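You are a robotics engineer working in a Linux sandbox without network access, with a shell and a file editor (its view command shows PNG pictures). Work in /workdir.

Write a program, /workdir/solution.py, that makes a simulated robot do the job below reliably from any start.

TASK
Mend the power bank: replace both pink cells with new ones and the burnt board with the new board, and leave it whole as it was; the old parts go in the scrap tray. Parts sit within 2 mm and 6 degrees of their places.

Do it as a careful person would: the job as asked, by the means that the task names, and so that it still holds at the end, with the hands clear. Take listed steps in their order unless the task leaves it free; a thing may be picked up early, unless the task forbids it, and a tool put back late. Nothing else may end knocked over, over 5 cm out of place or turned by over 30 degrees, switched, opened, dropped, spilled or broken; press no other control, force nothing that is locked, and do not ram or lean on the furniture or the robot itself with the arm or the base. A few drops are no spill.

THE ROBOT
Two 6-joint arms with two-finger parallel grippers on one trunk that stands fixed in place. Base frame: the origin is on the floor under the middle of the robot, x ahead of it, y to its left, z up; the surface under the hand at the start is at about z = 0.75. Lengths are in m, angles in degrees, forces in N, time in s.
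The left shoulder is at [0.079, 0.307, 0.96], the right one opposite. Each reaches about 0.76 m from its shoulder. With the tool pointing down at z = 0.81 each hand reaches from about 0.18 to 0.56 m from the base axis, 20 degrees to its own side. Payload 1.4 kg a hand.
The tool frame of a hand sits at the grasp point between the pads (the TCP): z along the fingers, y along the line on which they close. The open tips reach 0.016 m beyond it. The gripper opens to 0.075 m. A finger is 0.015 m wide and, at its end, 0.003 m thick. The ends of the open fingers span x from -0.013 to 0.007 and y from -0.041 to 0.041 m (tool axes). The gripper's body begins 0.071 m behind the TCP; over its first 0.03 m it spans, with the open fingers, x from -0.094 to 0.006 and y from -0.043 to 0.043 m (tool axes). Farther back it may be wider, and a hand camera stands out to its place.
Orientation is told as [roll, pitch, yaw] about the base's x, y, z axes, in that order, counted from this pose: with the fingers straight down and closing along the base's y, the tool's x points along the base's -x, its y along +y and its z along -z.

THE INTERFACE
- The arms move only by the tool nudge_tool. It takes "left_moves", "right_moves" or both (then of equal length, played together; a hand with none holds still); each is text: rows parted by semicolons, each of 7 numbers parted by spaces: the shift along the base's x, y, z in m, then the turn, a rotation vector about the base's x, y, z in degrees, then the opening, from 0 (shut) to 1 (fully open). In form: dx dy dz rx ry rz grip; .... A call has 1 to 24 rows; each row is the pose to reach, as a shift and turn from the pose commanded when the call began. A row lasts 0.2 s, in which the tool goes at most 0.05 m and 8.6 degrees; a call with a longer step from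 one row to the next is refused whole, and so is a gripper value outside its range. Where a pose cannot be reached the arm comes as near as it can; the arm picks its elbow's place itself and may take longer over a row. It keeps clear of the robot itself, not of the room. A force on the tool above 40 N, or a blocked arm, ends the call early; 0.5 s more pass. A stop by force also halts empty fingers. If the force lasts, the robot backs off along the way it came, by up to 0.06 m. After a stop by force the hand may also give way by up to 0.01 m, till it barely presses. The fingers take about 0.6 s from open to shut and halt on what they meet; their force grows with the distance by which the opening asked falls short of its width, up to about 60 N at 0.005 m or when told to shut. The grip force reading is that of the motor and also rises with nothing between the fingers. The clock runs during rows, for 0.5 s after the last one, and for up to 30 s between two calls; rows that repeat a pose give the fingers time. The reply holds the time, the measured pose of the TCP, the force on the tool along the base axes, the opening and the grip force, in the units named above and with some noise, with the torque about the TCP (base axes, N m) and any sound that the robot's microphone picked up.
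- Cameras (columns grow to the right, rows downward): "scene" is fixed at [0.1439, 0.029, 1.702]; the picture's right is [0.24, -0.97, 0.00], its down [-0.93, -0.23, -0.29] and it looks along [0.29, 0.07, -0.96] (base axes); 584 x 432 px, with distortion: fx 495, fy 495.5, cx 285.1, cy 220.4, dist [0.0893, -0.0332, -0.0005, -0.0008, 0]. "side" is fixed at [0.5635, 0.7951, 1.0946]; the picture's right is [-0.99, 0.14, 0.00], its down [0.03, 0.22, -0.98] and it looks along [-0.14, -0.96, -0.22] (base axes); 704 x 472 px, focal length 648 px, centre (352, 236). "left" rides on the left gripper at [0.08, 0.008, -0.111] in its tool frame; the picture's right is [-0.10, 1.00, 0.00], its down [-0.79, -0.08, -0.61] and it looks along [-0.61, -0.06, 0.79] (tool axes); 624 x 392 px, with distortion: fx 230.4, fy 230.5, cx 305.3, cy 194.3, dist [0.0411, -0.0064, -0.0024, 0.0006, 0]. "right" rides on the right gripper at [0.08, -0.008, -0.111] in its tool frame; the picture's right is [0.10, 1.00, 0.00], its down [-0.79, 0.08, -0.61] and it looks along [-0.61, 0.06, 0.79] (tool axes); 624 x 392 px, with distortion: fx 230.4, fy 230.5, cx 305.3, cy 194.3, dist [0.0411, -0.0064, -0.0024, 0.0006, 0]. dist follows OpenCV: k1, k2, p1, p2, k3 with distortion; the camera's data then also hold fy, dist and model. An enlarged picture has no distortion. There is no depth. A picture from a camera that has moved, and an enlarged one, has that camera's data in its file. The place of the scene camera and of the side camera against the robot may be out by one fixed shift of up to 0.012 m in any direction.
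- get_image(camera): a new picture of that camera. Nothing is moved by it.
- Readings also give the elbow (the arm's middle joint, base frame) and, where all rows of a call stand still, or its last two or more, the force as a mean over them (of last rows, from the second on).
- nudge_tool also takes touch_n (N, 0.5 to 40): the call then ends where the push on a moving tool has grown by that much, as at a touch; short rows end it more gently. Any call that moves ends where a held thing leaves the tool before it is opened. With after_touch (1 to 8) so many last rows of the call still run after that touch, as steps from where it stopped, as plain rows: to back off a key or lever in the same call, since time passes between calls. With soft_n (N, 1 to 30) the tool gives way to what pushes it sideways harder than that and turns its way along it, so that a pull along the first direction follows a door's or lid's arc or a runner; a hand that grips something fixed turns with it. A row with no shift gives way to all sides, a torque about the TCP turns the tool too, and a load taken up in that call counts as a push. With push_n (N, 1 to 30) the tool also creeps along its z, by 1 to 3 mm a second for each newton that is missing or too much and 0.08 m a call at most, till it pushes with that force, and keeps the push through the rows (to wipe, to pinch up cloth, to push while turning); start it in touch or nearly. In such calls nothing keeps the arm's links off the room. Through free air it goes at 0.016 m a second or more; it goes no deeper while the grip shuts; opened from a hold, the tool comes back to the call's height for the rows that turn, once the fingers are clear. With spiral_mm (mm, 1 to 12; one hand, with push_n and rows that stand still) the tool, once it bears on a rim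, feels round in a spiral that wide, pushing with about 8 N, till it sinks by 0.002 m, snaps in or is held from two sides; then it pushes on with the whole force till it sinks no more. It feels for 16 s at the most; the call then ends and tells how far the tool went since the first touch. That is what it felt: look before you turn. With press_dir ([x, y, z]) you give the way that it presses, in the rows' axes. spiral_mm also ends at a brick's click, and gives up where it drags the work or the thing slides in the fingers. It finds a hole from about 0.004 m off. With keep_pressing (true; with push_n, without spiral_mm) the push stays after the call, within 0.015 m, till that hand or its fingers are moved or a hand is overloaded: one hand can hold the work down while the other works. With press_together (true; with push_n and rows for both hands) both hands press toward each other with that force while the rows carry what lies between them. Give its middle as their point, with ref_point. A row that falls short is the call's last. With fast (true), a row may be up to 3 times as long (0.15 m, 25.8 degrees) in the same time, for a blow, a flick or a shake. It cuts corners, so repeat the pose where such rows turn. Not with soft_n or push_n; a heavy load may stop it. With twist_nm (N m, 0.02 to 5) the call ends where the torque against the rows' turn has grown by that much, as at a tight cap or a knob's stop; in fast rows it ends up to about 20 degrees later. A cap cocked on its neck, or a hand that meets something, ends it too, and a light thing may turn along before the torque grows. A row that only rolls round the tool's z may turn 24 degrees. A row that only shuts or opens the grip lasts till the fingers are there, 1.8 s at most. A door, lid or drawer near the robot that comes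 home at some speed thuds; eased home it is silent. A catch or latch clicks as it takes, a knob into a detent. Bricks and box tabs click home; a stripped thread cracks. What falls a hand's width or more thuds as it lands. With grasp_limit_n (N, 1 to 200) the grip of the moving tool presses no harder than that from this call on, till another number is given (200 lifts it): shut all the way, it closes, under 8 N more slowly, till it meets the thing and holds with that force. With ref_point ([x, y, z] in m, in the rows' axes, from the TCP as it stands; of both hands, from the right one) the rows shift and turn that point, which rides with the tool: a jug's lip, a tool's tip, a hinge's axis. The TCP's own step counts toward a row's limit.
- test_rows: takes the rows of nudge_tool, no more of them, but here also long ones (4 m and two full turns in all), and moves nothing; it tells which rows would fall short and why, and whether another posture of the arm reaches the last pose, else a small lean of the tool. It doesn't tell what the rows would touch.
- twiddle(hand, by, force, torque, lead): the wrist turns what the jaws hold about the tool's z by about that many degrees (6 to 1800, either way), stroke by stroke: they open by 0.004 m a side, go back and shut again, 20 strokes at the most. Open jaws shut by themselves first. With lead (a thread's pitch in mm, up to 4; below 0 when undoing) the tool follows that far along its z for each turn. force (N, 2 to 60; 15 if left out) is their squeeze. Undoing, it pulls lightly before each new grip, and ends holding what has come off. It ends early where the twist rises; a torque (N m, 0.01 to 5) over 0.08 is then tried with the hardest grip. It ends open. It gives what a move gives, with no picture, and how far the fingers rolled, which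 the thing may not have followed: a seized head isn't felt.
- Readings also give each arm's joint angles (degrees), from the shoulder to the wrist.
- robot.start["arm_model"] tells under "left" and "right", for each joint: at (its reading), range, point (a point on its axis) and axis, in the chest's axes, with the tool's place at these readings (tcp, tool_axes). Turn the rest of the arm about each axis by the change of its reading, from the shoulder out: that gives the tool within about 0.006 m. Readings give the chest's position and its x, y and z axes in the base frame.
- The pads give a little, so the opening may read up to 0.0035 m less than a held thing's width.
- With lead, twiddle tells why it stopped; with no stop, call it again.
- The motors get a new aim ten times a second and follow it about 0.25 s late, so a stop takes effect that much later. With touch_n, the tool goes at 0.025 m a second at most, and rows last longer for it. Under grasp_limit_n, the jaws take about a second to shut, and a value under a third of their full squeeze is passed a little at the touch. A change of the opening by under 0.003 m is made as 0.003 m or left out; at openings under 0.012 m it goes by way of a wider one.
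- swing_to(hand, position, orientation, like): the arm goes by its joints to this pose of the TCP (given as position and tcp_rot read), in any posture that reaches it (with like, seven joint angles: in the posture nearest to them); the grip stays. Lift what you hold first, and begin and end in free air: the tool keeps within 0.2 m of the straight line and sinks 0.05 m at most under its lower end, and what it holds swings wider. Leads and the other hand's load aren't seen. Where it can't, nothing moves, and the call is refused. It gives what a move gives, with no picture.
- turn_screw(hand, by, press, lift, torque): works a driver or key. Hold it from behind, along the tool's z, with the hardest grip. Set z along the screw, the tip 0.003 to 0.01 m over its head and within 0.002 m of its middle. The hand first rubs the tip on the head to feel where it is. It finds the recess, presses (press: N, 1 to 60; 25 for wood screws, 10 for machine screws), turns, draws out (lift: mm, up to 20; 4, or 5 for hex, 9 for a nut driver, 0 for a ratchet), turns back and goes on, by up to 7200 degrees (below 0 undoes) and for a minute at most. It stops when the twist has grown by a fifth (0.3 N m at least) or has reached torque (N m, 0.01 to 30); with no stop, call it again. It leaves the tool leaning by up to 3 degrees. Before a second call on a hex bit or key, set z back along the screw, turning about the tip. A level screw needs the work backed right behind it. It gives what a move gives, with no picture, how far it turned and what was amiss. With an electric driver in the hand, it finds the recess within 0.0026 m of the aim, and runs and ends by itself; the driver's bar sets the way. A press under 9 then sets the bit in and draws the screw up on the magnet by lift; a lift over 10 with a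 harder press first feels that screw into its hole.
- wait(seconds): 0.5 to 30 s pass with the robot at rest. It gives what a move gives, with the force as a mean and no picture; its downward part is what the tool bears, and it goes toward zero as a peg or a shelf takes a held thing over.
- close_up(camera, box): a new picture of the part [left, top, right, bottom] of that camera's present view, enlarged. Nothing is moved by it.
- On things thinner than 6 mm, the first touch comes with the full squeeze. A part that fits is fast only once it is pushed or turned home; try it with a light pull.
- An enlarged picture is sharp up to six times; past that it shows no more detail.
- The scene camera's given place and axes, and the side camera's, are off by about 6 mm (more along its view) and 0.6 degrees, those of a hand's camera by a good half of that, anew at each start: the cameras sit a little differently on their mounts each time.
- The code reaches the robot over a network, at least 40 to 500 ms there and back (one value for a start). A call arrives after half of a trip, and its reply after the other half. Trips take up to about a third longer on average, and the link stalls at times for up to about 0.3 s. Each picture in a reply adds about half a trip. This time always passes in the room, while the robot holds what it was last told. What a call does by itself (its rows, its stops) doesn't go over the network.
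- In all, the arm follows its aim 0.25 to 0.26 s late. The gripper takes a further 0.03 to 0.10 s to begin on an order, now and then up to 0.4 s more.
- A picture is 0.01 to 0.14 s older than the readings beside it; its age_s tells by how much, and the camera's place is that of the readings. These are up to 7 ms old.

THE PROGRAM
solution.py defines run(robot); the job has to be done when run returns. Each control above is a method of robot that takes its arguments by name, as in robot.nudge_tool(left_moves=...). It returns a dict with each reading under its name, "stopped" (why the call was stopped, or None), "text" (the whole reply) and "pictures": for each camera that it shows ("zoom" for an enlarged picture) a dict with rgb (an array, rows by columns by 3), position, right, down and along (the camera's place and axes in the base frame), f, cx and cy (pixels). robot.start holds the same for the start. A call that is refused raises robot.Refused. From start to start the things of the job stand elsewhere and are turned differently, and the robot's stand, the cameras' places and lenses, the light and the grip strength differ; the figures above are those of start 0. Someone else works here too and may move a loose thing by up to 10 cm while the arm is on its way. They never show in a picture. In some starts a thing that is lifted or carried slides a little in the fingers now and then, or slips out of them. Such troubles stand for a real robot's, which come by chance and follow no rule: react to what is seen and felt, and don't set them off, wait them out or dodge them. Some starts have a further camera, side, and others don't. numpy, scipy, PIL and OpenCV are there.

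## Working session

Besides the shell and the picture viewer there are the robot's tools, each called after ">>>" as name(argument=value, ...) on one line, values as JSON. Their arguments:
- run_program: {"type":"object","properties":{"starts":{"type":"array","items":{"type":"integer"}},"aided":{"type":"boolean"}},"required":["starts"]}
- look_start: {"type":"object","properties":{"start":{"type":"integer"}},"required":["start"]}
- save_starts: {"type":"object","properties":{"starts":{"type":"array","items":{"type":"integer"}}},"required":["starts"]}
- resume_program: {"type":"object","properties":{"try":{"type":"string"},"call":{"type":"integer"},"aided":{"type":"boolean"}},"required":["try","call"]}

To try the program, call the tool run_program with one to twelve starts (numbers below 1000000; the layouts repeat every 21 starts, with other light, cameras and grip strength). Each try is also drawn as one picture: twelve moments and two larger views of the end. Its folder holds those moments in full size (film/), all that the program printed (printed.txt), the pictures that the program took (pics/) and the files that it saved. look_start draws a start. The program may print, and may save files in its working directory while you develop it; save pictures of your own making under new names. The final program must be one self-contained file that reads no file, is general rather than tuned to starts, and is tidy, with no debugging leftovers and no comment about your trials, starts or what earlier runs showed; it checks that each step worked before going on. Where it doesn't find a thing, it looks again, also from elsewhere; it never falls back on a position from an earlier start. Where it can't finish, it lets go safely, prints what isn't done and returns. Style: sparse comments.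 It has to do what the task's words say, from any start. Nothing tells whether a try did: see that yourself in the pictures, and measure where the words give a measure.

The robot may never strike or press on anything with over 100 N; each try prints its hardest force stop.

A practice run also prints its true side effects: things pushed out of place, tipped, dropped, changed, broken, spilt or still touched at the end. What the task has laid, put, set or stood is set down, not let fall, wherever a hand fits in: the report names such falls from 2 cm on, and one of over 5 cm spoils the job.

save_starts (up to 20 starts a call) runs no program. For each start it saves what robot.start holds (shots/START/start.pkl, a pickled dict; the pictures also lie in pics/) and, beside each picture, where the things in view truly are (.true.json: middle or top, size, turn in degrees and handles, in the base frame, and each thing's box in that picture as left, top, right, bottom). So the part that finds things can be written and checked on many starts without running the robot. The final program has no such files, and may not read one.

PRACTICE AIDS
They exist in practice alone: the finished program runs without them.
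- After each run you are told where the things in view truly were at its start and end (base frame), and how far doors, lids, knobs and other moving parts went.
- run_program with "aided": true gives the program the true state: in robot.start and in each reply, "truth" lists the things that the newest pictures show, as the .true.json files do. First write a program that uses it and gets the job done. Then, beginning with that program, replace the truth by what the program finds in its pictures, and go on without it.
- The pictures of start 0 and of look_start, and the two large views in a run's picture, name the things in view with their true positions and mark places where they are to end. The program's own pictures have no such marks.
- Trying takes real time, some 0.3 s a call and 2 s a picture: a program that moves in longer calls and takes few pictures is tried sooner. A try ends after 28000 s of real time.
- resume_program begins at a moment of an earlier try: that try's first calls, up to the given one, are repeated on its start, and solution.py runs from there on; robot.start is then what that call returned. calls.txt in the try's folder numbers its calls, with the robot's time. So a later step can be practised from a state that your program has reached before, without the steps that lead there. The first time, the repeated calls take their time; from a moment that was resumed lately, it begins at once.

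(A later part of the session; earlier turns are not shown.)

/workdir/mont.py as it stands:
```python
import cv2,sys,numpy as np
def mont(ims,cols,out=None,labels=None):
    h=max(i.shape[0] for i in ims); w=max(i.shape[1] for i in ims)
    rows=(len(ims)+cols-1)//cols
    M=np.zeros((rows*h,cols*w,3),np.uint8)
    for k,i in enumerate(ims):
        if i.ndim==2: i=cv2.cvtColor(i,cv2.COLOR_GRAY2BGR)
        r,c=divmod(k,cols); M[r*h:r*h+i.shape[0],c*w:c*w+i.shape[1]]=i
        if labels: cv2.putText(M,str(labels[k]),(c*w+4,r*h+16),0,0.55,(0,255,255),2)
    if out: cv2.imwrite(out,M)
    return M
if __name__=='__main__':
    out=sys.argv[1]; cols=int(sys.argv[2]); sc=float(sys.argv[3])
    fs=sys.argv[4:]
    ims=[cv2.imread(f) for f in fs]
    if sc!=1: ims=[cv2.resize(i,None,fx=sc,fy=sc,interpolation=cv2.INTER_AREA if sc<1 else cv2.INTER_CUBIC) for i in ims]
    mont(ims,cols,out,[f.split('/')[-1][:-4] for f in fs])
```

View /workdir/v/sc0.png

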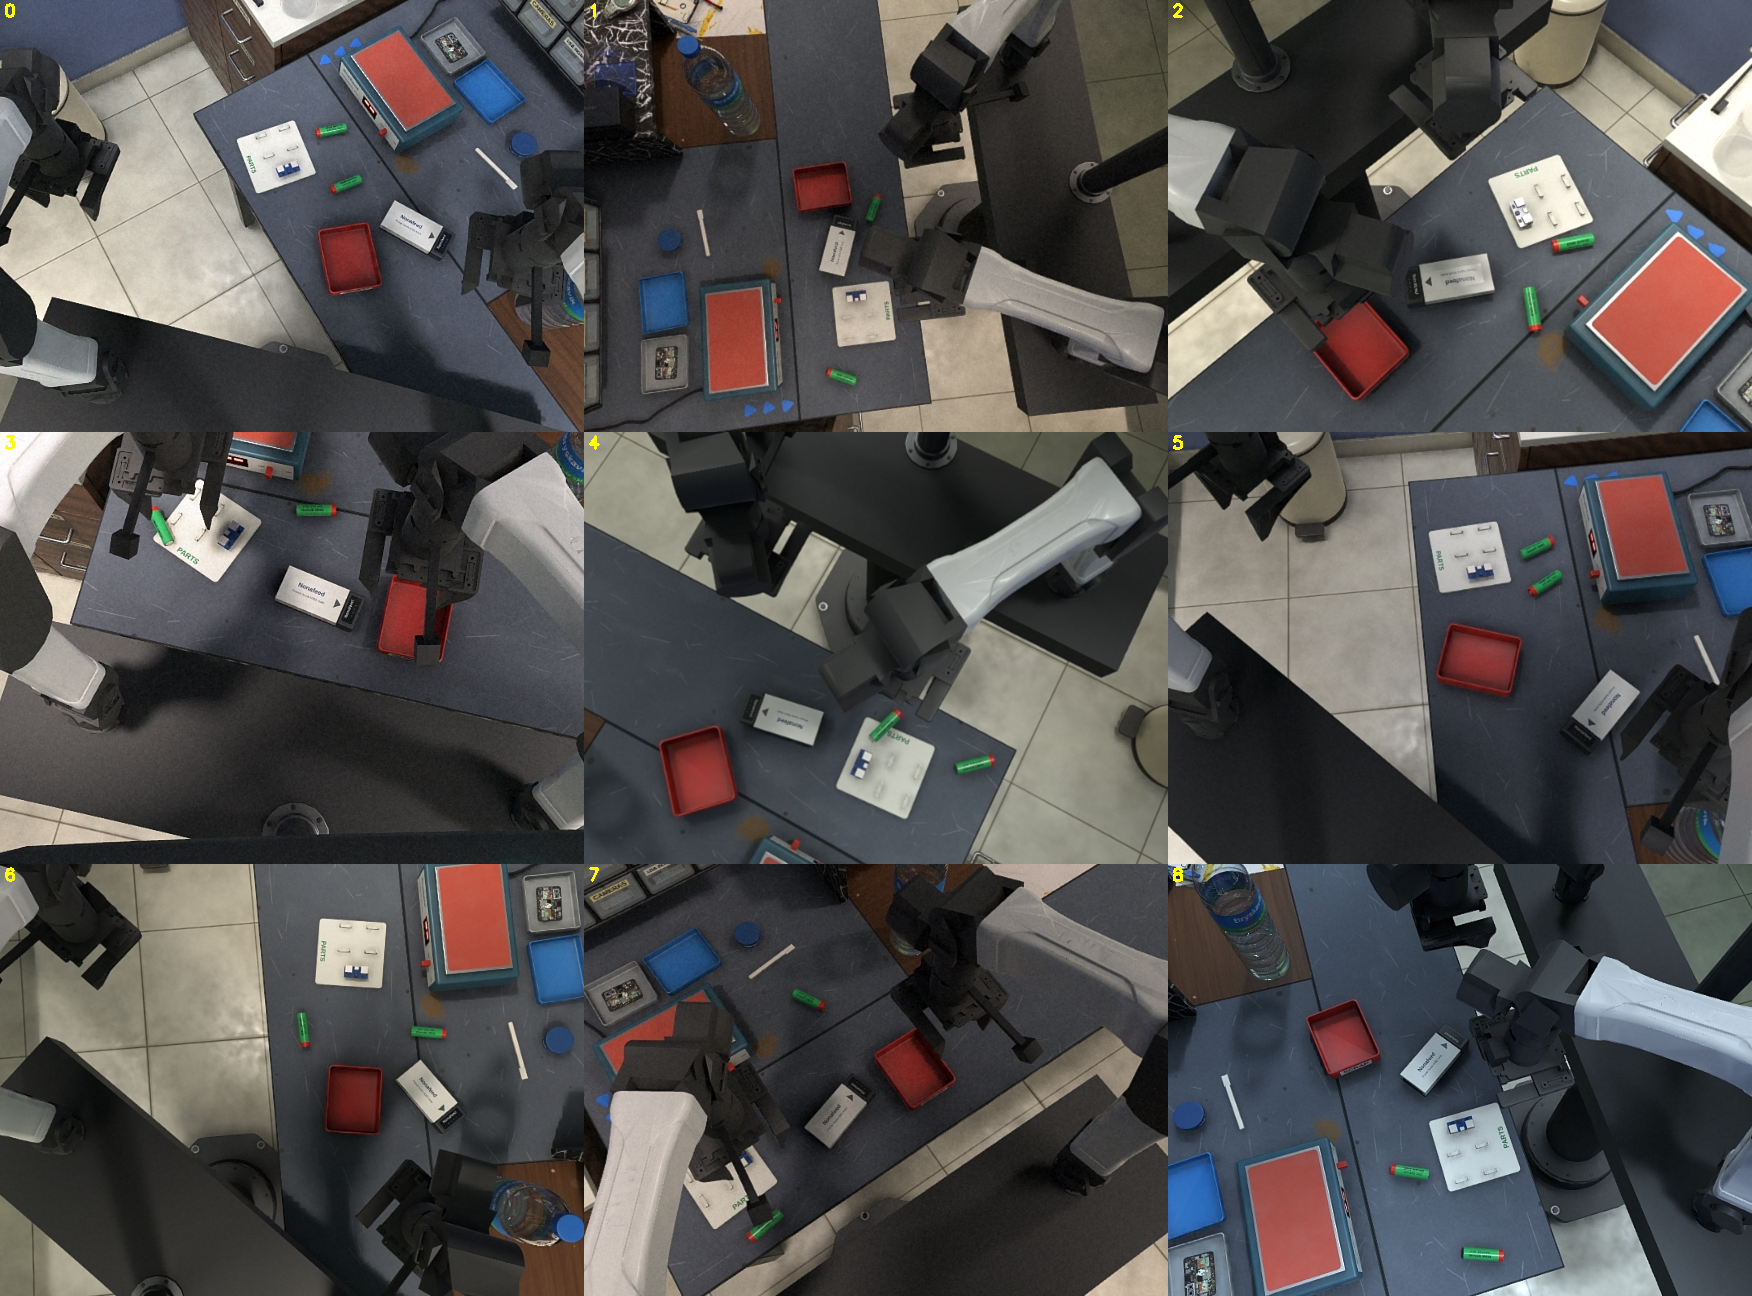

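View /workdir/v/sc1.png

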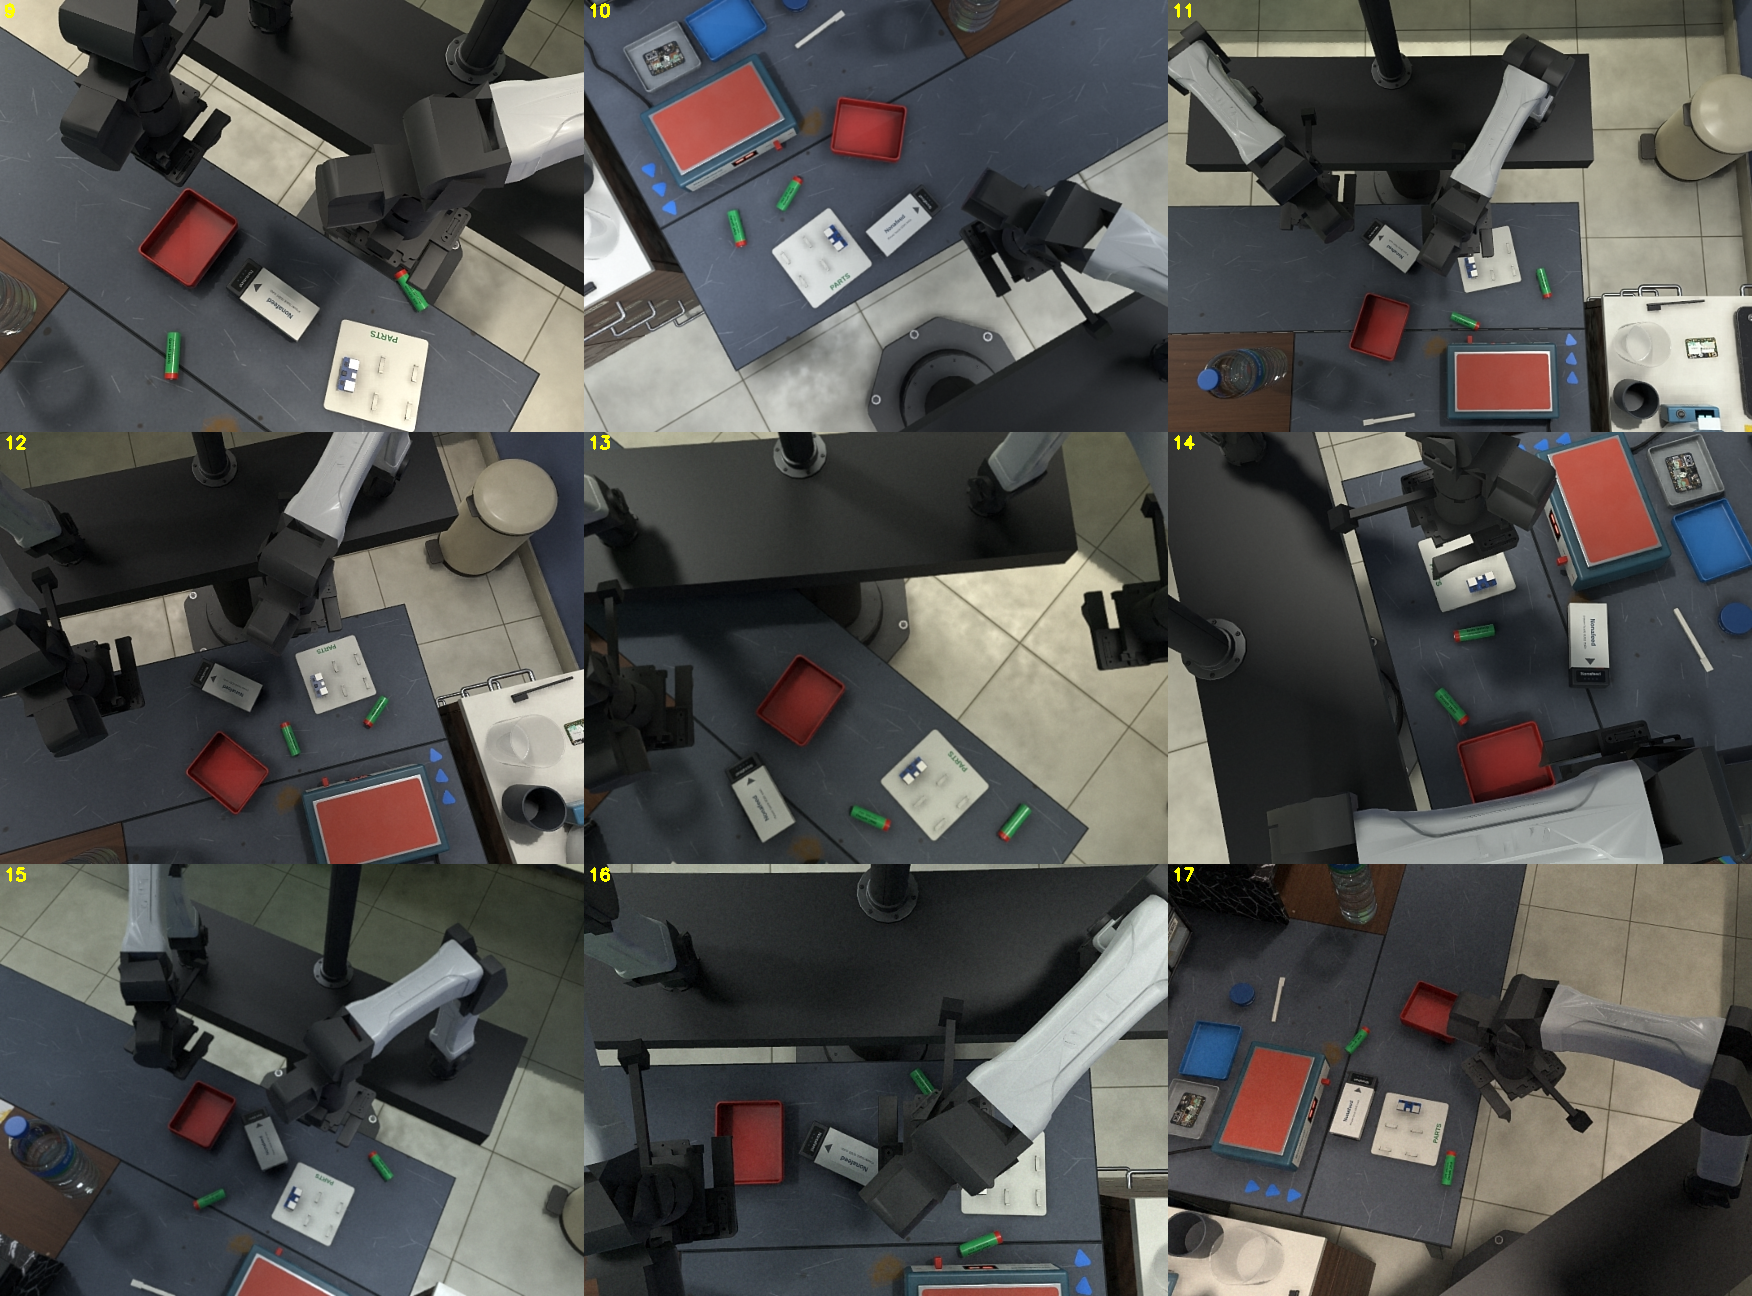

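```bash
cd /workdir; cat > solution.py <<'EOF'
import numpy as np, cv2, json
def proj(p,P):
    d=np.asarray(P,float)-p['position']
    z=d@p['along']; x=d@p['right']/z; y=d@p['down']/z
    if 'dist' in p:
        k1,k2,p1,p2,k3=p['dist']; r=x*x+y*y; s=1+k1*r+k2*r*r+k3*r**3
        x,y=x*s+2*p1*x*y+p2*(r+2*x*x),y*s+p1*(r+2*y*y)+2*p2*x*y
    return np.array([p['cx']+p['f']*x,p['cy']+p.get('fy',p['f'])*y])
def run(robot):
    print([a for a in dir(robot) if not a.startswith('_')])
    T=robot.start['truth']
    print(T)
    if isinstance(T,dict): T=T.get('things',T)
    for t in T:
        if t['name'] in('power bank case','white spares tray','new green cell','red scrap tray'):
            for cam in('scene','side'):
                p=robot.start['pictures'].get(cam)
                if p is None: continue
                u=proj(p,t['centre']); d=np.linalg.norm(np.array(t['centre'])-p['position'])
                h=p['f']*0.085/d
                try:
                    r=robot.close_up(camera=cam,box=[int(u[0]-h),int(u[1]-h*.75),int(u[0]+h),int(u[1]+h*.75)])
                    print(t['name'],cam,r['text'],{k:(v if k!='rgb' else v.shape) for k,v in r['pictures']['zoom'].items()})
                except robot.Refused as e: print(e)
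EOF
```

```text
(no output)
```

>>> run_program(starts=[0], aided=true)

```text
start 0: the program ran to its end; ended at 2 s after 10 calls; force stops 0; side effects: none; picture: runs/002_start0/film.png
truly, at the start (base frame, m): power bank case middle [0.455, -0.157, 0.763], turned -107.0 degrees; new board middle [0.521, 0.118, 0.766], turned -146.0 degrees; new green cell middle [0.629, 0.052, 0.759], turned 116.0 degrees; new green cell middle [0.519, -0.003, 0.759], turned 127.0 degrees; white power bank lid middle [0.46, -0.144, 0.768], turned -107.0 degrees; burnt board middle [0.471, -0.108, 0.763], turned -107.0 degrees; scrap tray top [0.368, -0.04, 0.754], turned -66.0 degrees; large water bottle middle [0.366, -0.395, 0.907], turned -95.0 degrees; red scrap tray middle [0.368, -0.04, 0.765], turned -66.0 degrees; clear swing hood middle [0.474, -0.575, 0.943], turned to -0.0 degrees (shut 0.0, open 72.0); white glue spreader middle [0.629, -0.29, 0.753], turned -127.0 degrees; blue swing-hood box middle [0.482, -0.583, 0.912], turned -135.0 degrees; tall black gift box lid middle [0.563, -0.543, 0.946], turned -135.0 degrees; tall black gift box middle [0.563, -0.543, 0.92], turned -135.0 degrees; warmer switch middle [0.637, -0.051, 0.783], slid to -0.0 (shut 0.0, open 0.016); white spares tray middle [0.547, 0.15, 0.756], turned -146.0 degrees
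truly, at the end (base frame, m): power bank case middle [0.455, -0.157, 0.763], turned -107.0 degrees; new board middle [0.521, 0.118, 0.766], turned -146.0 degrees; new green cell middle [0.629, 0.052, 0.759], turned 116.0 degrees; new green cell middle [0.519, -0.003, 0.759], turned 127.0 degrees; white power bank lid middle [0.46, -0.144, 0.768], turned -107.0 degrees; burnt board middle [0.471, -0.108, 0.763], turned -107.0 degrees; scrap tray top [0.368, -0.04, 0.754], turned -66.0 degrees; large water bottle middle [0.366, -0.395, 0.907], turned -95.0 degrees; red scrap tray middle [0.368, -0.04, 0.765], turned -66.0 degrees; clear swing hood middle [0.474, -0.575, 0.943], turned to -0.0 degrees (shut 0.0, open 72.0); white glue spreader middle [0.629, -0.29, 0.753], turned -127.0 degrees; blue swing-hood box middle [0.482, -0.583, 0.912], turned -135.0 degrees; tall black gift box lid middle [0.563, -0.543, 0.946], turned -135.0 degrees; tall black gift box middle [0.563, -0.543, 0.92], turned -135.0 degrees; warmer switch middle [0.637, -0.051, 0.783], slid to -0.0 (shut 0.0, open 0.016); white spares tray middle [0.547, 0.15, 0.756], turned -146.0 degrees
truly, parts that move: clear swing hood turns from 0 (shut) to 72 (open) degrees: -0 at the start, -0 to -0 on the way, -0 at the end; warmer switch slides from 0 (shut) to 16 (open) mm: -0 at the start, -0 to -0 on the way, -0 at the end
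9 , 1.702 ]), 'right': array([ 0.2397, -0.9708,  0.    ]), 'down': array([-0.9278, -0.2291, -0.2943]), 'along': array([ 0.2857,  0.0706, -0.9557]), 'f': 3623.3, 'cx': -32.2, 'cy': 839.7, 'age_s': 0.102, 'rgb': (436, 584, 3)}
new green cell side 4.67 times; it has an f, cx and cy of its own {'position': array([0.5635, 0.7951, 1.0946]), 'right': array([-0.9896,  0.1436,  0.    ]), 'down': array([ 0.0318,  0.2192, -0.9752]), 'along': array([-0.1401, -0.965 , -0.2215]), 'f': 3030.2, 'cx': 1017.9, 'cy': -406.6, 'age_s': 0.096, 'rgb': (472, 704, 3)}
new green cell scene 7.05 times; it has an f, cx and cy of its own {'position': array([0.1439, 0.029 , 1.702 ]), 'right': array([ 0.2397, -0.9708,  0.    ]), 'down': array([-0.9278, -0.2291, -0.2943]), 'along': array([ 0.2857,  0.0706, -0.9557]), 'f': 3491.6, 'cx': -126.0, 'cy': 439.1, 'age_s': 0.118, 'rgb': (436, 584, 3)}
new green cell side 4.97 times; it has an f, cx and cy of its own {'position': array([0.5635, 0.7951, 1.0946]), 'right': array([-0.9896,  0.1436,  0.    ]), 'down': array([ 0.0318,  0.2192, -0.9752]), 'along': array([-0.1401, -0.965 , -0.2215]), 'f': 3221.5, 'cx': 622.8, 'cy': -332.9, 'age_s': 0.092, 'rgb': (472, 704, 3)}
red scrap tray scene 6.73 times; it has an f, cx and cy of its own {'position': array([0.1439, 0.029 , 1.702 ]), 'right': array([ 0.2397, -0.9708,  0.    ]), 'down': array([-0.9278, -0.2291, -0.2943]), 'along': array([ 0.2857,  0.0706, -0.9557]), 'f': 3331.4, 'cx': -126.7, 'cy': -70.9, 'age_s': 0.094, 'rgb': (436, 584, 3)}
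red scrap tray side 5.24 times; it has an f, cx and cy of its own {'position': array([0.5635, 0.7951, 1.0946]), 'right': array([-0.9896,  0.1436,  0.    ]), 'down': array([ 0.0318,  0.2192, -0.9752]), 'along': array([-0.1401, -0.965 , -0.2215]), 'f': 3400.5, 'cx': 79.3, 'cy': -257.0, 'age_s': 0.078, 'rgb': (472, 704, 3)}
white spares tray scene 7.19 times; it has an f, cx and cy of its own {'position': array([0.1439, 0.029 , 1.702 ]), 'right': array([ 0.2397, -0.9708,  0.    ]), 'down': array([-0.9278, -0.2291, -0.2943]), 'along': array([ 0.2857,  0.0706, -0.9557]), 'f': 3561.0, 'cx': 367.9, 'cy': 647.3, 'age_s': 0.07, 'rgb': (436, 584, 3)}
white spares tray side 4.14 times; it has an f, cx and cy of its own {'position': array([0.5635, 0.7951, 1.0946]), 'right': array([-0.9896,  0.1436,  0.    ]), 'down': array([ 0.0318,  0.2192, -0.9752]), 'along': array([-0.1401, -0.965 , -0.2215]), 'f': 2684.6, 'cx': 648.0, 'cy': -484.4, 'age_s': 0.121, 'rgb': (472, 704, 3)}
```

```bash
cd /workdir; ls runs/002_start0 runs/002_start0/*; head -c 1500 runs/002_start0/printed.txt; python3 mont.py v/a.png 2 1 runs/002_start0/pics/00[1-4]*zoom*.png;  python3 mont.py v/b.png 2 1 runs/002_start0/pics/00[7-9]*zoom*.png runs/002_start0/pics/010*zoom*.png
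```

```text
runs/002_start0/calls.txt
runs/002_start0/film.png
runs/002_start0/printed.txt
runs/002_start0/solution.py

runs/002_start0:
calls.txt
film
film.png
pics
printed.txt
solution.py

runs/002_start0/film:
00_0s.png
01_0s.png
02_0s.png
03_0s.png
04_0s.png
05_0s.png
06_2s.png
07_2s.png
08_2s.png
09_2s.png
10_2s.png
11_2s.png

runs/002_start0/pics:
000_left.json
000_left.png
000_right.json
000_right.png
000_scene.json
000_scene.png
000_side.json
000_side.png
001_zoom.json
001_zoom.png
002_zoom.json
002_zoom.png
003_zoom.json
003_zoom.png
004_zoom.json
004_zoom.png
005_zoom.json
005_zoom.png
006_zoom.json
006_zoom.png
007_zoom.json
007_zoom.png
008_zoom.json
008_zoom.png
009_zoom.json
009_zoom.png
010_zoom.json
010_zoom.png
['Refused', 'start']
[{'name': 'power bank case', 'centre': [0.455, -0.157, 0.763], 'size': [0.132, 0.058, 0.027], 'yaw': -107.0, 'tilt': 0, 'foot_top_z': [0.75, 0.777]}, {'name': 'new board', 'centre': [0.521, 0.118, 0.766], 'size': [0.022, 0.046, 0.008], 'yaw': -146.0, 'tilt': 0, 'foot_top_z': [0.762, 0.77]}, {'name': 'new green cell', 'centre': [0.629, 0.052, 0.759], 'size': [0.065, 0.018, 0.018], 'yaw': 116.0, 'tilt': 0, 'foot_top_z': [0.75, 0.768]}, {'name': 'new green cell', 'centre': [0.519, -0.003, 0.759], 'size': [0.065, 0.018, 0.018], 'yaw': 127.0, 'tilt': 0, 'foot_top_z': [0.75, 0.768]}, {'name': 'white power bank lid', 'centre': [0.46, -0.144, 0.768], 'size': [0.104, 0.058, 0.018], 'yaw': -107.0, 'tilt': 0, 'foot_top_z': [0.759, 0.777]}, {'name': 'burnt board', 'centre': [0.471, -0.108, 0.763], 'size': [0.022, 0.046, 0.008], 'yaw': -107.0, 'tilt': 0, 'foot_top_z': [0.759, 0.767]}, {'name': 'scrap tray', 'top': [0.368, -0.04, 0.754], 'size': [0.092, 0.116], 'yaw': -66.0}, {'name': 'large water bottle', 'centre': [0.366, -0.395, 0.907],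 'size': [0.086, 0.083, 0.315], 'yaw': -95.0, 'tilt': 0, 'foot_top_z': [0.75, 1.065]}, {'name': 'red scrap tray', 'centre': [0.368, -0.04, 0.765], 'size': [0.1, 0.125, 0.03], 'yaw': -66.0, 'tilt': 0, 'foot_top_z': [0.75, 0.78]}, {'name': 'clear swing hood', 'centre': [0.474, -0.575, 0.943], 'handles': [[0.452, -0.553, 0.908]], 'moves': 'turns', 'axis': [0.71, 0.71, 0.0], 'pivot': [0.477, -0.578, 0.928], 'now': -0.0, 'shut_open': [0.0,
```

View /workdir/v/a.png

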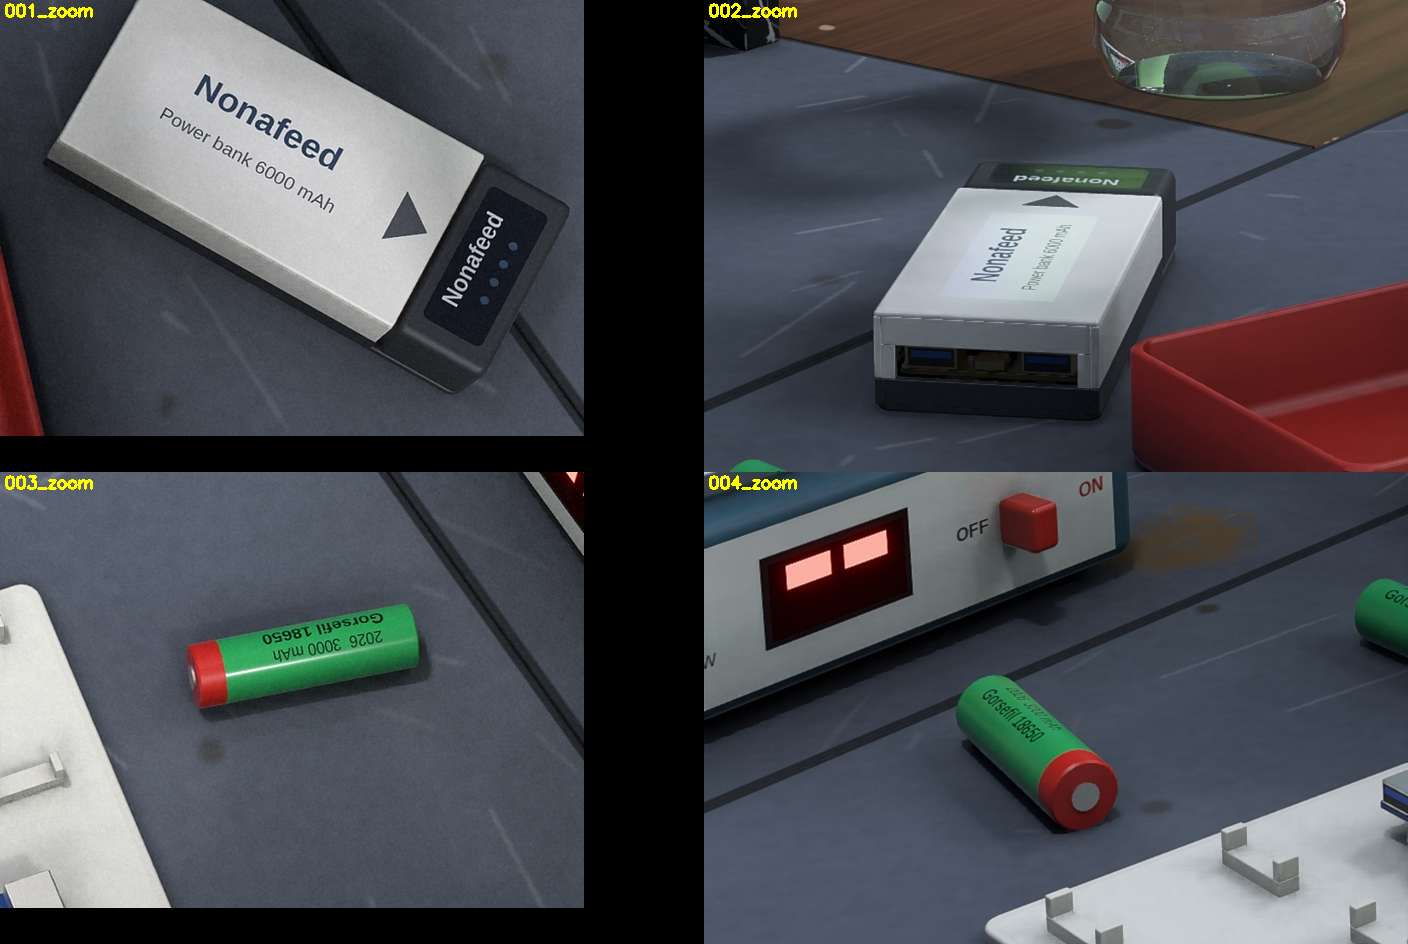

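View /workdir/v/b.png

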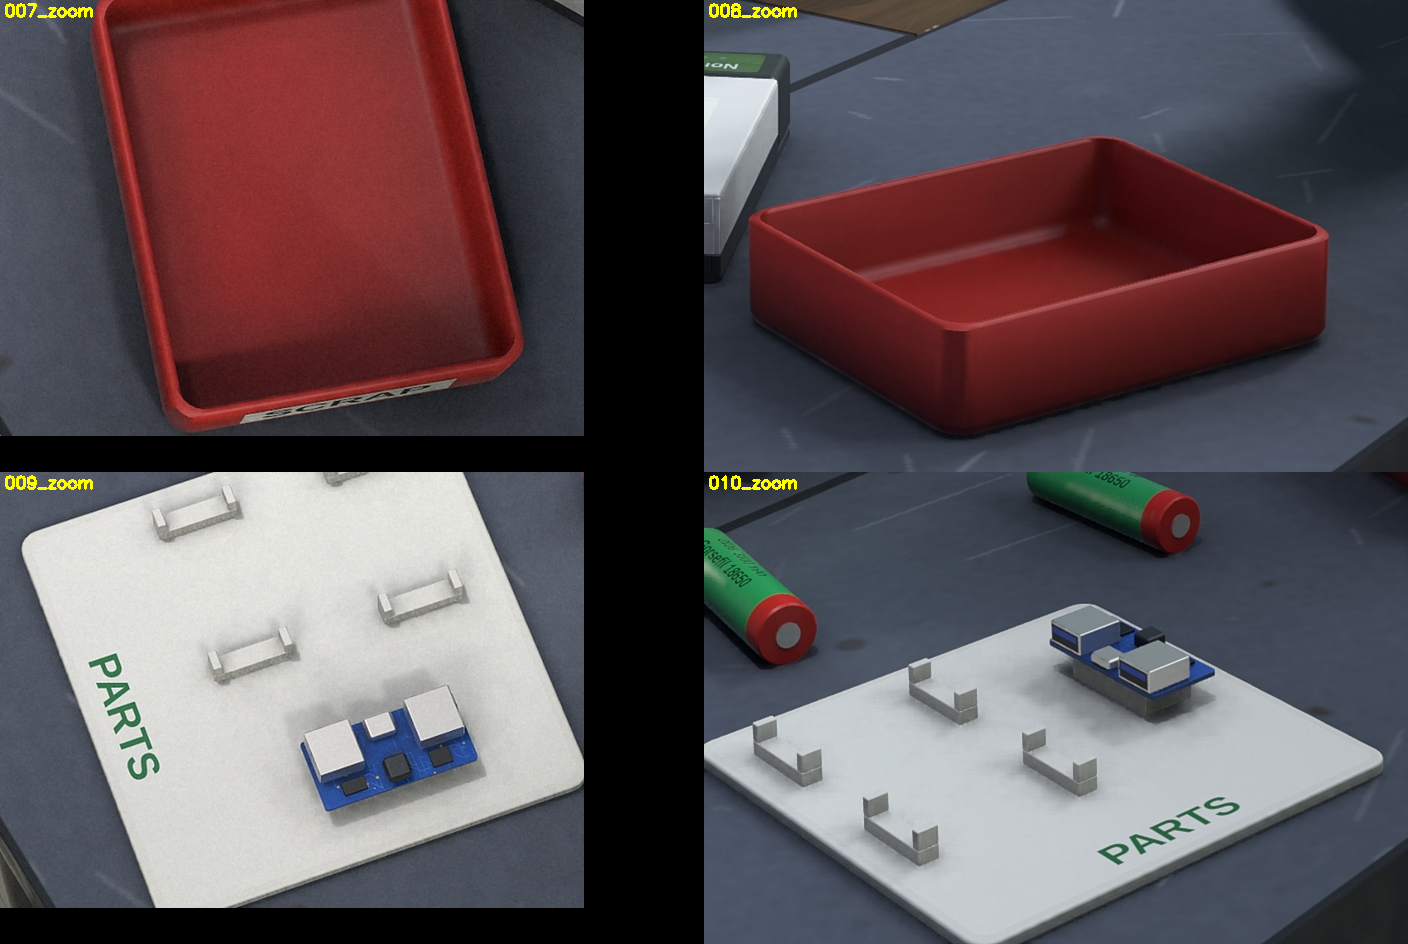

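```bash
cd /workdir
cat > base.py <<'EOF'
import numpy as np, cv2, json, pickle
from scipy.spatial.transform import Rotation as Rot
np.set_printoptions(precision=4,suppress=True,linewidth=160)
R0=np.diag([-1.,1,-1])
def rpy2R(e): return Rot.from_euler('xyz',e,degrees=True).as_matrix()@R0
def R2rpy(R): return Rot.from_matrix(R@R0).as_euler('xyz',degrees=True)
def rotv(R): return Rot.from_matrix(R).as_rotvec(degrees=True)
def vrot(v): return Rot.from_rotvec(v,degrees=True).as_matrix()
def Rz(a): return vrot([0,0,a])
def proj(p,P):
    d=np.asarray(P,float)-p['position']
    z=d@p['along']; x=d@p['right']/z; y=d@p['down']/z
    if 'dist' in p:
        k1,k2,p1,p2,k3=p['dist']; r=x*x+y*y; s=1+k1*r+k2*r*r+k3*r**3
        x,y=x*s+2*p1*x*y+p2*(r+2*x*x),y*s+p1*(r+2*y*y)+2*p2*x*y
    return np.stack([p['cx']+p['f']*x,p['cy']+p.get('fy',p['f'])*y],-1)
class B:
    def __init__(s,robot):
        s.r=robot; s.last=dict(robot.start); s.g={'left':1.,'right':1.}
        s.pics=dict(robot.start.get('pictures',{})); s.truth=robot.start.get('truth')
    def take(s,r):
        s.last.update(r); s.pics.update(r.get('pictures') or {})
        if r.get('truth'): s.truth=r['truth']
        return r
    def pose(s,h): return np.array(s.last[h+'_position']),rpy2R(s.last[h+'_tcp_rot'])
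    def show(s,h,tag=''):
        l=s.last
        print(tag,'t',l['clock'],l[h+'_position'],l[h+'_tcp_rot'],'F',l[h+'_ft_force'],'w',l[h+'_gripper_width'],l[h+'_grip_force'],l['stopped'] or '',l.get('sound',''))
    def rel(s,h,d=(0,0,0),r=(0,0,0),g=None,n=None,hold=0,**k):
        d=np.array(d,float); r=np.array(r,float)
        if g is not None: s.g[h]=g
        n=n or max(1,int(np.ceil(max(np.linalg.norm(d)/0.035,np.linalg.norm(r)/7))))
        while n>24-hold:
            s.rel(h,d/2,r/2,**k); d=d/2;r=r/2;n=(n+1)//2
        rows=[np.r_[d*min(i,n)/n,r*min(i,n)/n,s.g[h]] for i in range(1,n+1+hold)]
        return s.take(s.r.nudge_tool(**{h+'_moves':'; '.join(' '.join('%.5f'%x for x in q) for q in rows)},**k))
    def go(s,h,p,R,g=None,it=1,**k):
        for i in range(it):
            p0,Rc=s.pose(h)
            s.rel(h,np.array(p)-p0,rotv(R@Rc.T),g,**k)
            p0,Rc=s.pose(h)
            print('   err mm',(p0-p)*1000,'deg',rotv(Rc@R.T).round(2),'F',s.last[h+'_ft_force'],s.last['stopped'] or '')
    def img(s,c): return s.take(s.r.get_image(camera=c))['pictures'][c]
    def zoom(s,c,P,half):
        p=s.pics[c]; u=proj(p,P); h=p['f']*half/np.linalg.norm(np.array(P)-p['position'])
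        H,W=p['rgb'].shape[:2]; a=H/W
        return s.box(c,[max(0,u[0]-h),max(0,u[1]-h*a),min(W,u[0]+h),min(H,u[1]+h*a)])
    def box(s,c,b): return s.take(s.r.close_up(camera=c,box=[int(x) for x in b]))['pictures']['zoom']
    def T(s,name): return [t for t in s.truth if t['name']==name]
EOF
cat > e.py <<'EOF'
def run(robot):
    b=B(robot); h='right'
    lid=b.T('white power bank lid')[0]; c=np.array(lid['centre'])
    R=Rz(lid['yaw']+180)@R0
    p,_=b.pose(h)
    b.go(h,[c[0],c[1],p[2]],R,it=2)
    print(b.last['text'], b.last.keys(), list(b.last['pictures']))
    b.img(h)
    b.go(h,c+[0,0,0.08],R,it=3)
    b.img(h); b.box(h,[156,98,468,294])
    b.zoom('side',c+[0,0,0.08],0.15)
    b.rel(h,g=0.3,hold=2); b.show(h)
    b.box(h,[156,98,468,294])
    b.rel(h,g=0,hold=2); b.show(h)
    b.box(h,[156,98,468,294])
    b.zoom('side',c+[0,0,0.08],0.08)
    b.rel(h,g=1,hold=2); b.show(h)
    b.go(h,c+[0,0,0.035],R,it=3)
    b.img(h); b.box(h,[156,98,468,294])
    b.zoom('side',c+[0,0,0.02],0.08)
    b.img('scene')
EOF
cat base.py e.py > solution.py
```

```text
(no output)
```

>>> run_program(starts=[0], aided=true)

```text
start 0: the program ran to its end; ended at 16 s after 22 calls; force stops 0; side effects: none; picture: runs/003_start0/film.png
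truly, at the start (base frame, m): power bank case middle [0.455, -0.157, 0.763], turned -107.0 degrees; new board middle [0.521, 0.118, 0.766], turned -146.0 degrees; new green cell middle [0.629, 0.052, 0.759], turned 116.0 degrees; new green cell middle [0.519, -0.003, 0.759], turned 127.0 degrees; white power bank lid middle [0.46, -0.144, 0.768], turned -107.0 degrees; burnt board middle [0.471, -0.108, 0.763], turned -107.0 degrees; scrap tray top [0.368, -0.04, 0.754], turned -66.0 degrees; large water bottle middle [0.366, -0.395, 0.907], turned -95.0 degrees; red scrap tray middle [0.368, -0.04, 0.765], turned -66.0 degrees; clear swing hood middle [0.474, -0.575, 0.943], turned to -0.0 degrees (shut 0.0, open 72.0); white glue spreader middle [0.629, -0.29, 0.753], turned -127.0 degrees; blue swing-hood box middle [0.482, -0.583, 0.912], turned -135.0 degrees; tall black gift box lid middle [0.563, -0.543, 0.946], turned -135.0 degrees; tall black gift box middle [0.563, -0.543, 0.92], turned -135.0 degrees; warmer switch middle [0.637, -0.051, 0.783], slid to -0.0 (shut 0.0, open 0.016); white spares tray middle [0.547, 0.15, 0.756], turned -146.0 degrees
truly, at the end (base frame, m): power bank case middle [0.455, -0.157, 0.763], turned -107.0 degrees; new board middle [0.521, 0.118, 0.766], turned -146.0 degrees; new green cell middle [0.629, 0.052, 0.759], turned 116.0 degrees; new green cell middle [0.519, -0.003, 0.759], turned 127.0 degrees; white power bank lid middle [0.46, -0.144, 0.768], turned -107.0 degrees; burnt board middle [0.471, -0.108, 0.763], turned -107.0 degrees; scrap tray top [0.368, -0.04, 0.754], turned -66.0 degrees; red scrap tray middle [0.368, -0.04, 0.765], turned -66.0 degrees; warmer switch middle [0.637, -0.051, 0.783],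 slid to -0.0 (shut 0.0, open 0.016); white glue spreader middle [0.629, -0.29, 0.753], turned -127.0 degrees; large water bottle middle [0.366, -0.395, 0.907], turned -95.0 degrees; glue tin lid middle [0.686, -0.332, 0.767], turned -135.0 degrees; screen warmer middle [0.742, -0.063, 0.785], turned -135.0 degrees; frame glue tin middle [0.686, -0.332, 0.759], turned -135.0 degrees; white spares tray middle [0.547, 0.15, 0.756], turned -146.0 degrees; blue parts tray middle [0.796, -0.251, 0.758], turned -131.0 degrees
truly, parts that move: clear swing hood turns from 0 (shut) to 72 (open) degrees: -0 at the start, -0 to -0 on the way, -0 at the end; warmer switch slides from 0 (shut) to 16 (open) mm: -0 at the start, -0 to -0 on the way, -0 at the end
   err mm [-14.4 -10.1   0. ] deg [ 0.33 -0.55 -6.9 ] F [-2.2, -1.7, -0.8] 
   err mm [-12.1 -10.   -1.2] deg [ 0.33 -0.55 -5.8 ] F [-8.6, -4.0, -3.1] 
clock: 3.6
left_position: [0.2931, 0.4085, 0.9662]
left_tcp_rot: [0.6, 0.4, 0.1]
left_ft_force: [-0.1, -0.4, -0.3]
left_moment: [0.0, 0.0, 0.02]
left_gripper_width: 0.0751
left_grip_force: 0.0
left_joint angles: [-21.0, 5.7, 0.0, 101.8, 72.6, 90.7, -20.9]
left_elbow: [0.1029, 0.317, 1.2231]
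right_position: [0.4479, -0.154, 0.9679]
right_tcp_rot: [-0.4, -0.5, 67.2]
right_ft_force: [-8.6, -4.0, -3.1]
right_moment: [0.04, -0.08, -0.03]
right_gripper_width: 0.0751
right_grip_force: 0.0
right_joint angles: [24.7, 41.9, 0.0, 50.0, 87.5, 89.9, -42.5]
right_elbow: [0.2379, -0.218, 1.1572]
right hand out of reach, approached as far as the arm can: row 1 (row 1: joint 4 at its end (1 is at the shoulder); short by 0.015 m and 6.0 degrees)
right joints allow a turn about the tool's z of: [0.0, -70.0]
chest position: [-0.0001, -0.0001, 0.9602]
chest axes: [[1.0, 0.0, 0.0], [0.0, 1.0, 0.0], [0.0, 0.0, 1.0]] dict_keys(['stopped', 'text', 'clock', 'left_position', 'left_tcp_rot', 'left_ft_force', 'left_moment', 'left_gripper_width', 'left_grip_force', 'left_joint angles', 'left_elbow', 'right_position', 'right_tcp_rot', 'right_ft_force', 'right_moment', 'right_gripper_width', 'right_grip_force', 'right_joint angles', 'right_elbow', 'chest position', 'chest axes', 'truth', 'pictures', 'arm_model', 'right hand out of reach, approached as far as the arm can', "right joints allow a turn about the tool's z of"]) []
   err mm [-0.2  1.8  1. ] deg [-0.19  0.06  0.1 ] F [-1.8, -1.2, 0.5] 
   err mm [-1.1  0.8 -3.1] deg [-0.16  0.15  0.4 ] F [0.8, 0.3, 0.4] 
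   err mm [ 0.5  0.3 -1. ] deg [ 0.19 -0.06  0.3 ] F [4.5, 2.5, 0.3] 
 t 8.8 [0.4605, -0.1433, 0.8479] [0.0, -0.1, 73.1] F [0.7, 1.5, -0.2] w 0.022 0.0  
 t 10.4 [0.4603, -0.1435, 0.848] [0.1, -0.1, 73.1] F [-0.5, 0.6, 0.1] w 0.0 45.9  
 t 12.3 [0.4606, -0.1439, 0.8486] [0.1, -0.1, 73.1] F [0.2, 0.1, 0.6] w 0.0751 0.1  
   err mm [1.1 0.3 3.1] deg [ 0.26 -0.18 -0.  ] F [3.6, 1.7, -0.2] 
   err mm [-0.1 -0.1 -0.1] deg [ 0.26 -0.18  0.1 ] F [0.1, 0.4, -0.6] 
   err mm [-1.1 -0.7 -1.5] deg [-0.16  0.15  0.1 ] F [-1.4, 0.1, -0.5]
```

```bash
cd /workdir; ls runs/003_start0/pics | grep png | tr '\n' ' '; cat runs/003_start0/calls.txt | cut -c1-150; python3 mont.py v/a.png 3 0.9 $(ls runs/003_start0/pics/*.png | grep -v 000_)
```

```text
000_left.png 000_right.png 000_scene.png 000_side.png 003_right.png 008_right.png 009_zoom.png 010_zoom.png 012_zoom.png 015_zoom.png 016_zoom.png 021_right.png 022_zoom.png 023_zoom.png 024_scene.png 1 2.8 s nudge_tool
2 3.6 s nudge_tool
3 3.7 s get_image
4 5.2 s nudge_tool
5 6.0 s nudge_tool
6 6.8 s nudge_tool
7 6.9 s get_image
8 7.0 s close_up
9 7.2 s close_up
10 8.8 s nudge_tool
11 9.0 s close_up
12 10.4 s nudge_tool
13 10.5 s close_up
14 10.7 s close_up
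15 12.3 s nudge_tool
16 13.4 s nudge_tool
17 14.2 s nudge_tool
18 15.0 s nudge_tool
19 15.1 s get_image
20 15.2 s close_up
21 15.4 s close_up
22 15.6 s get_image
```

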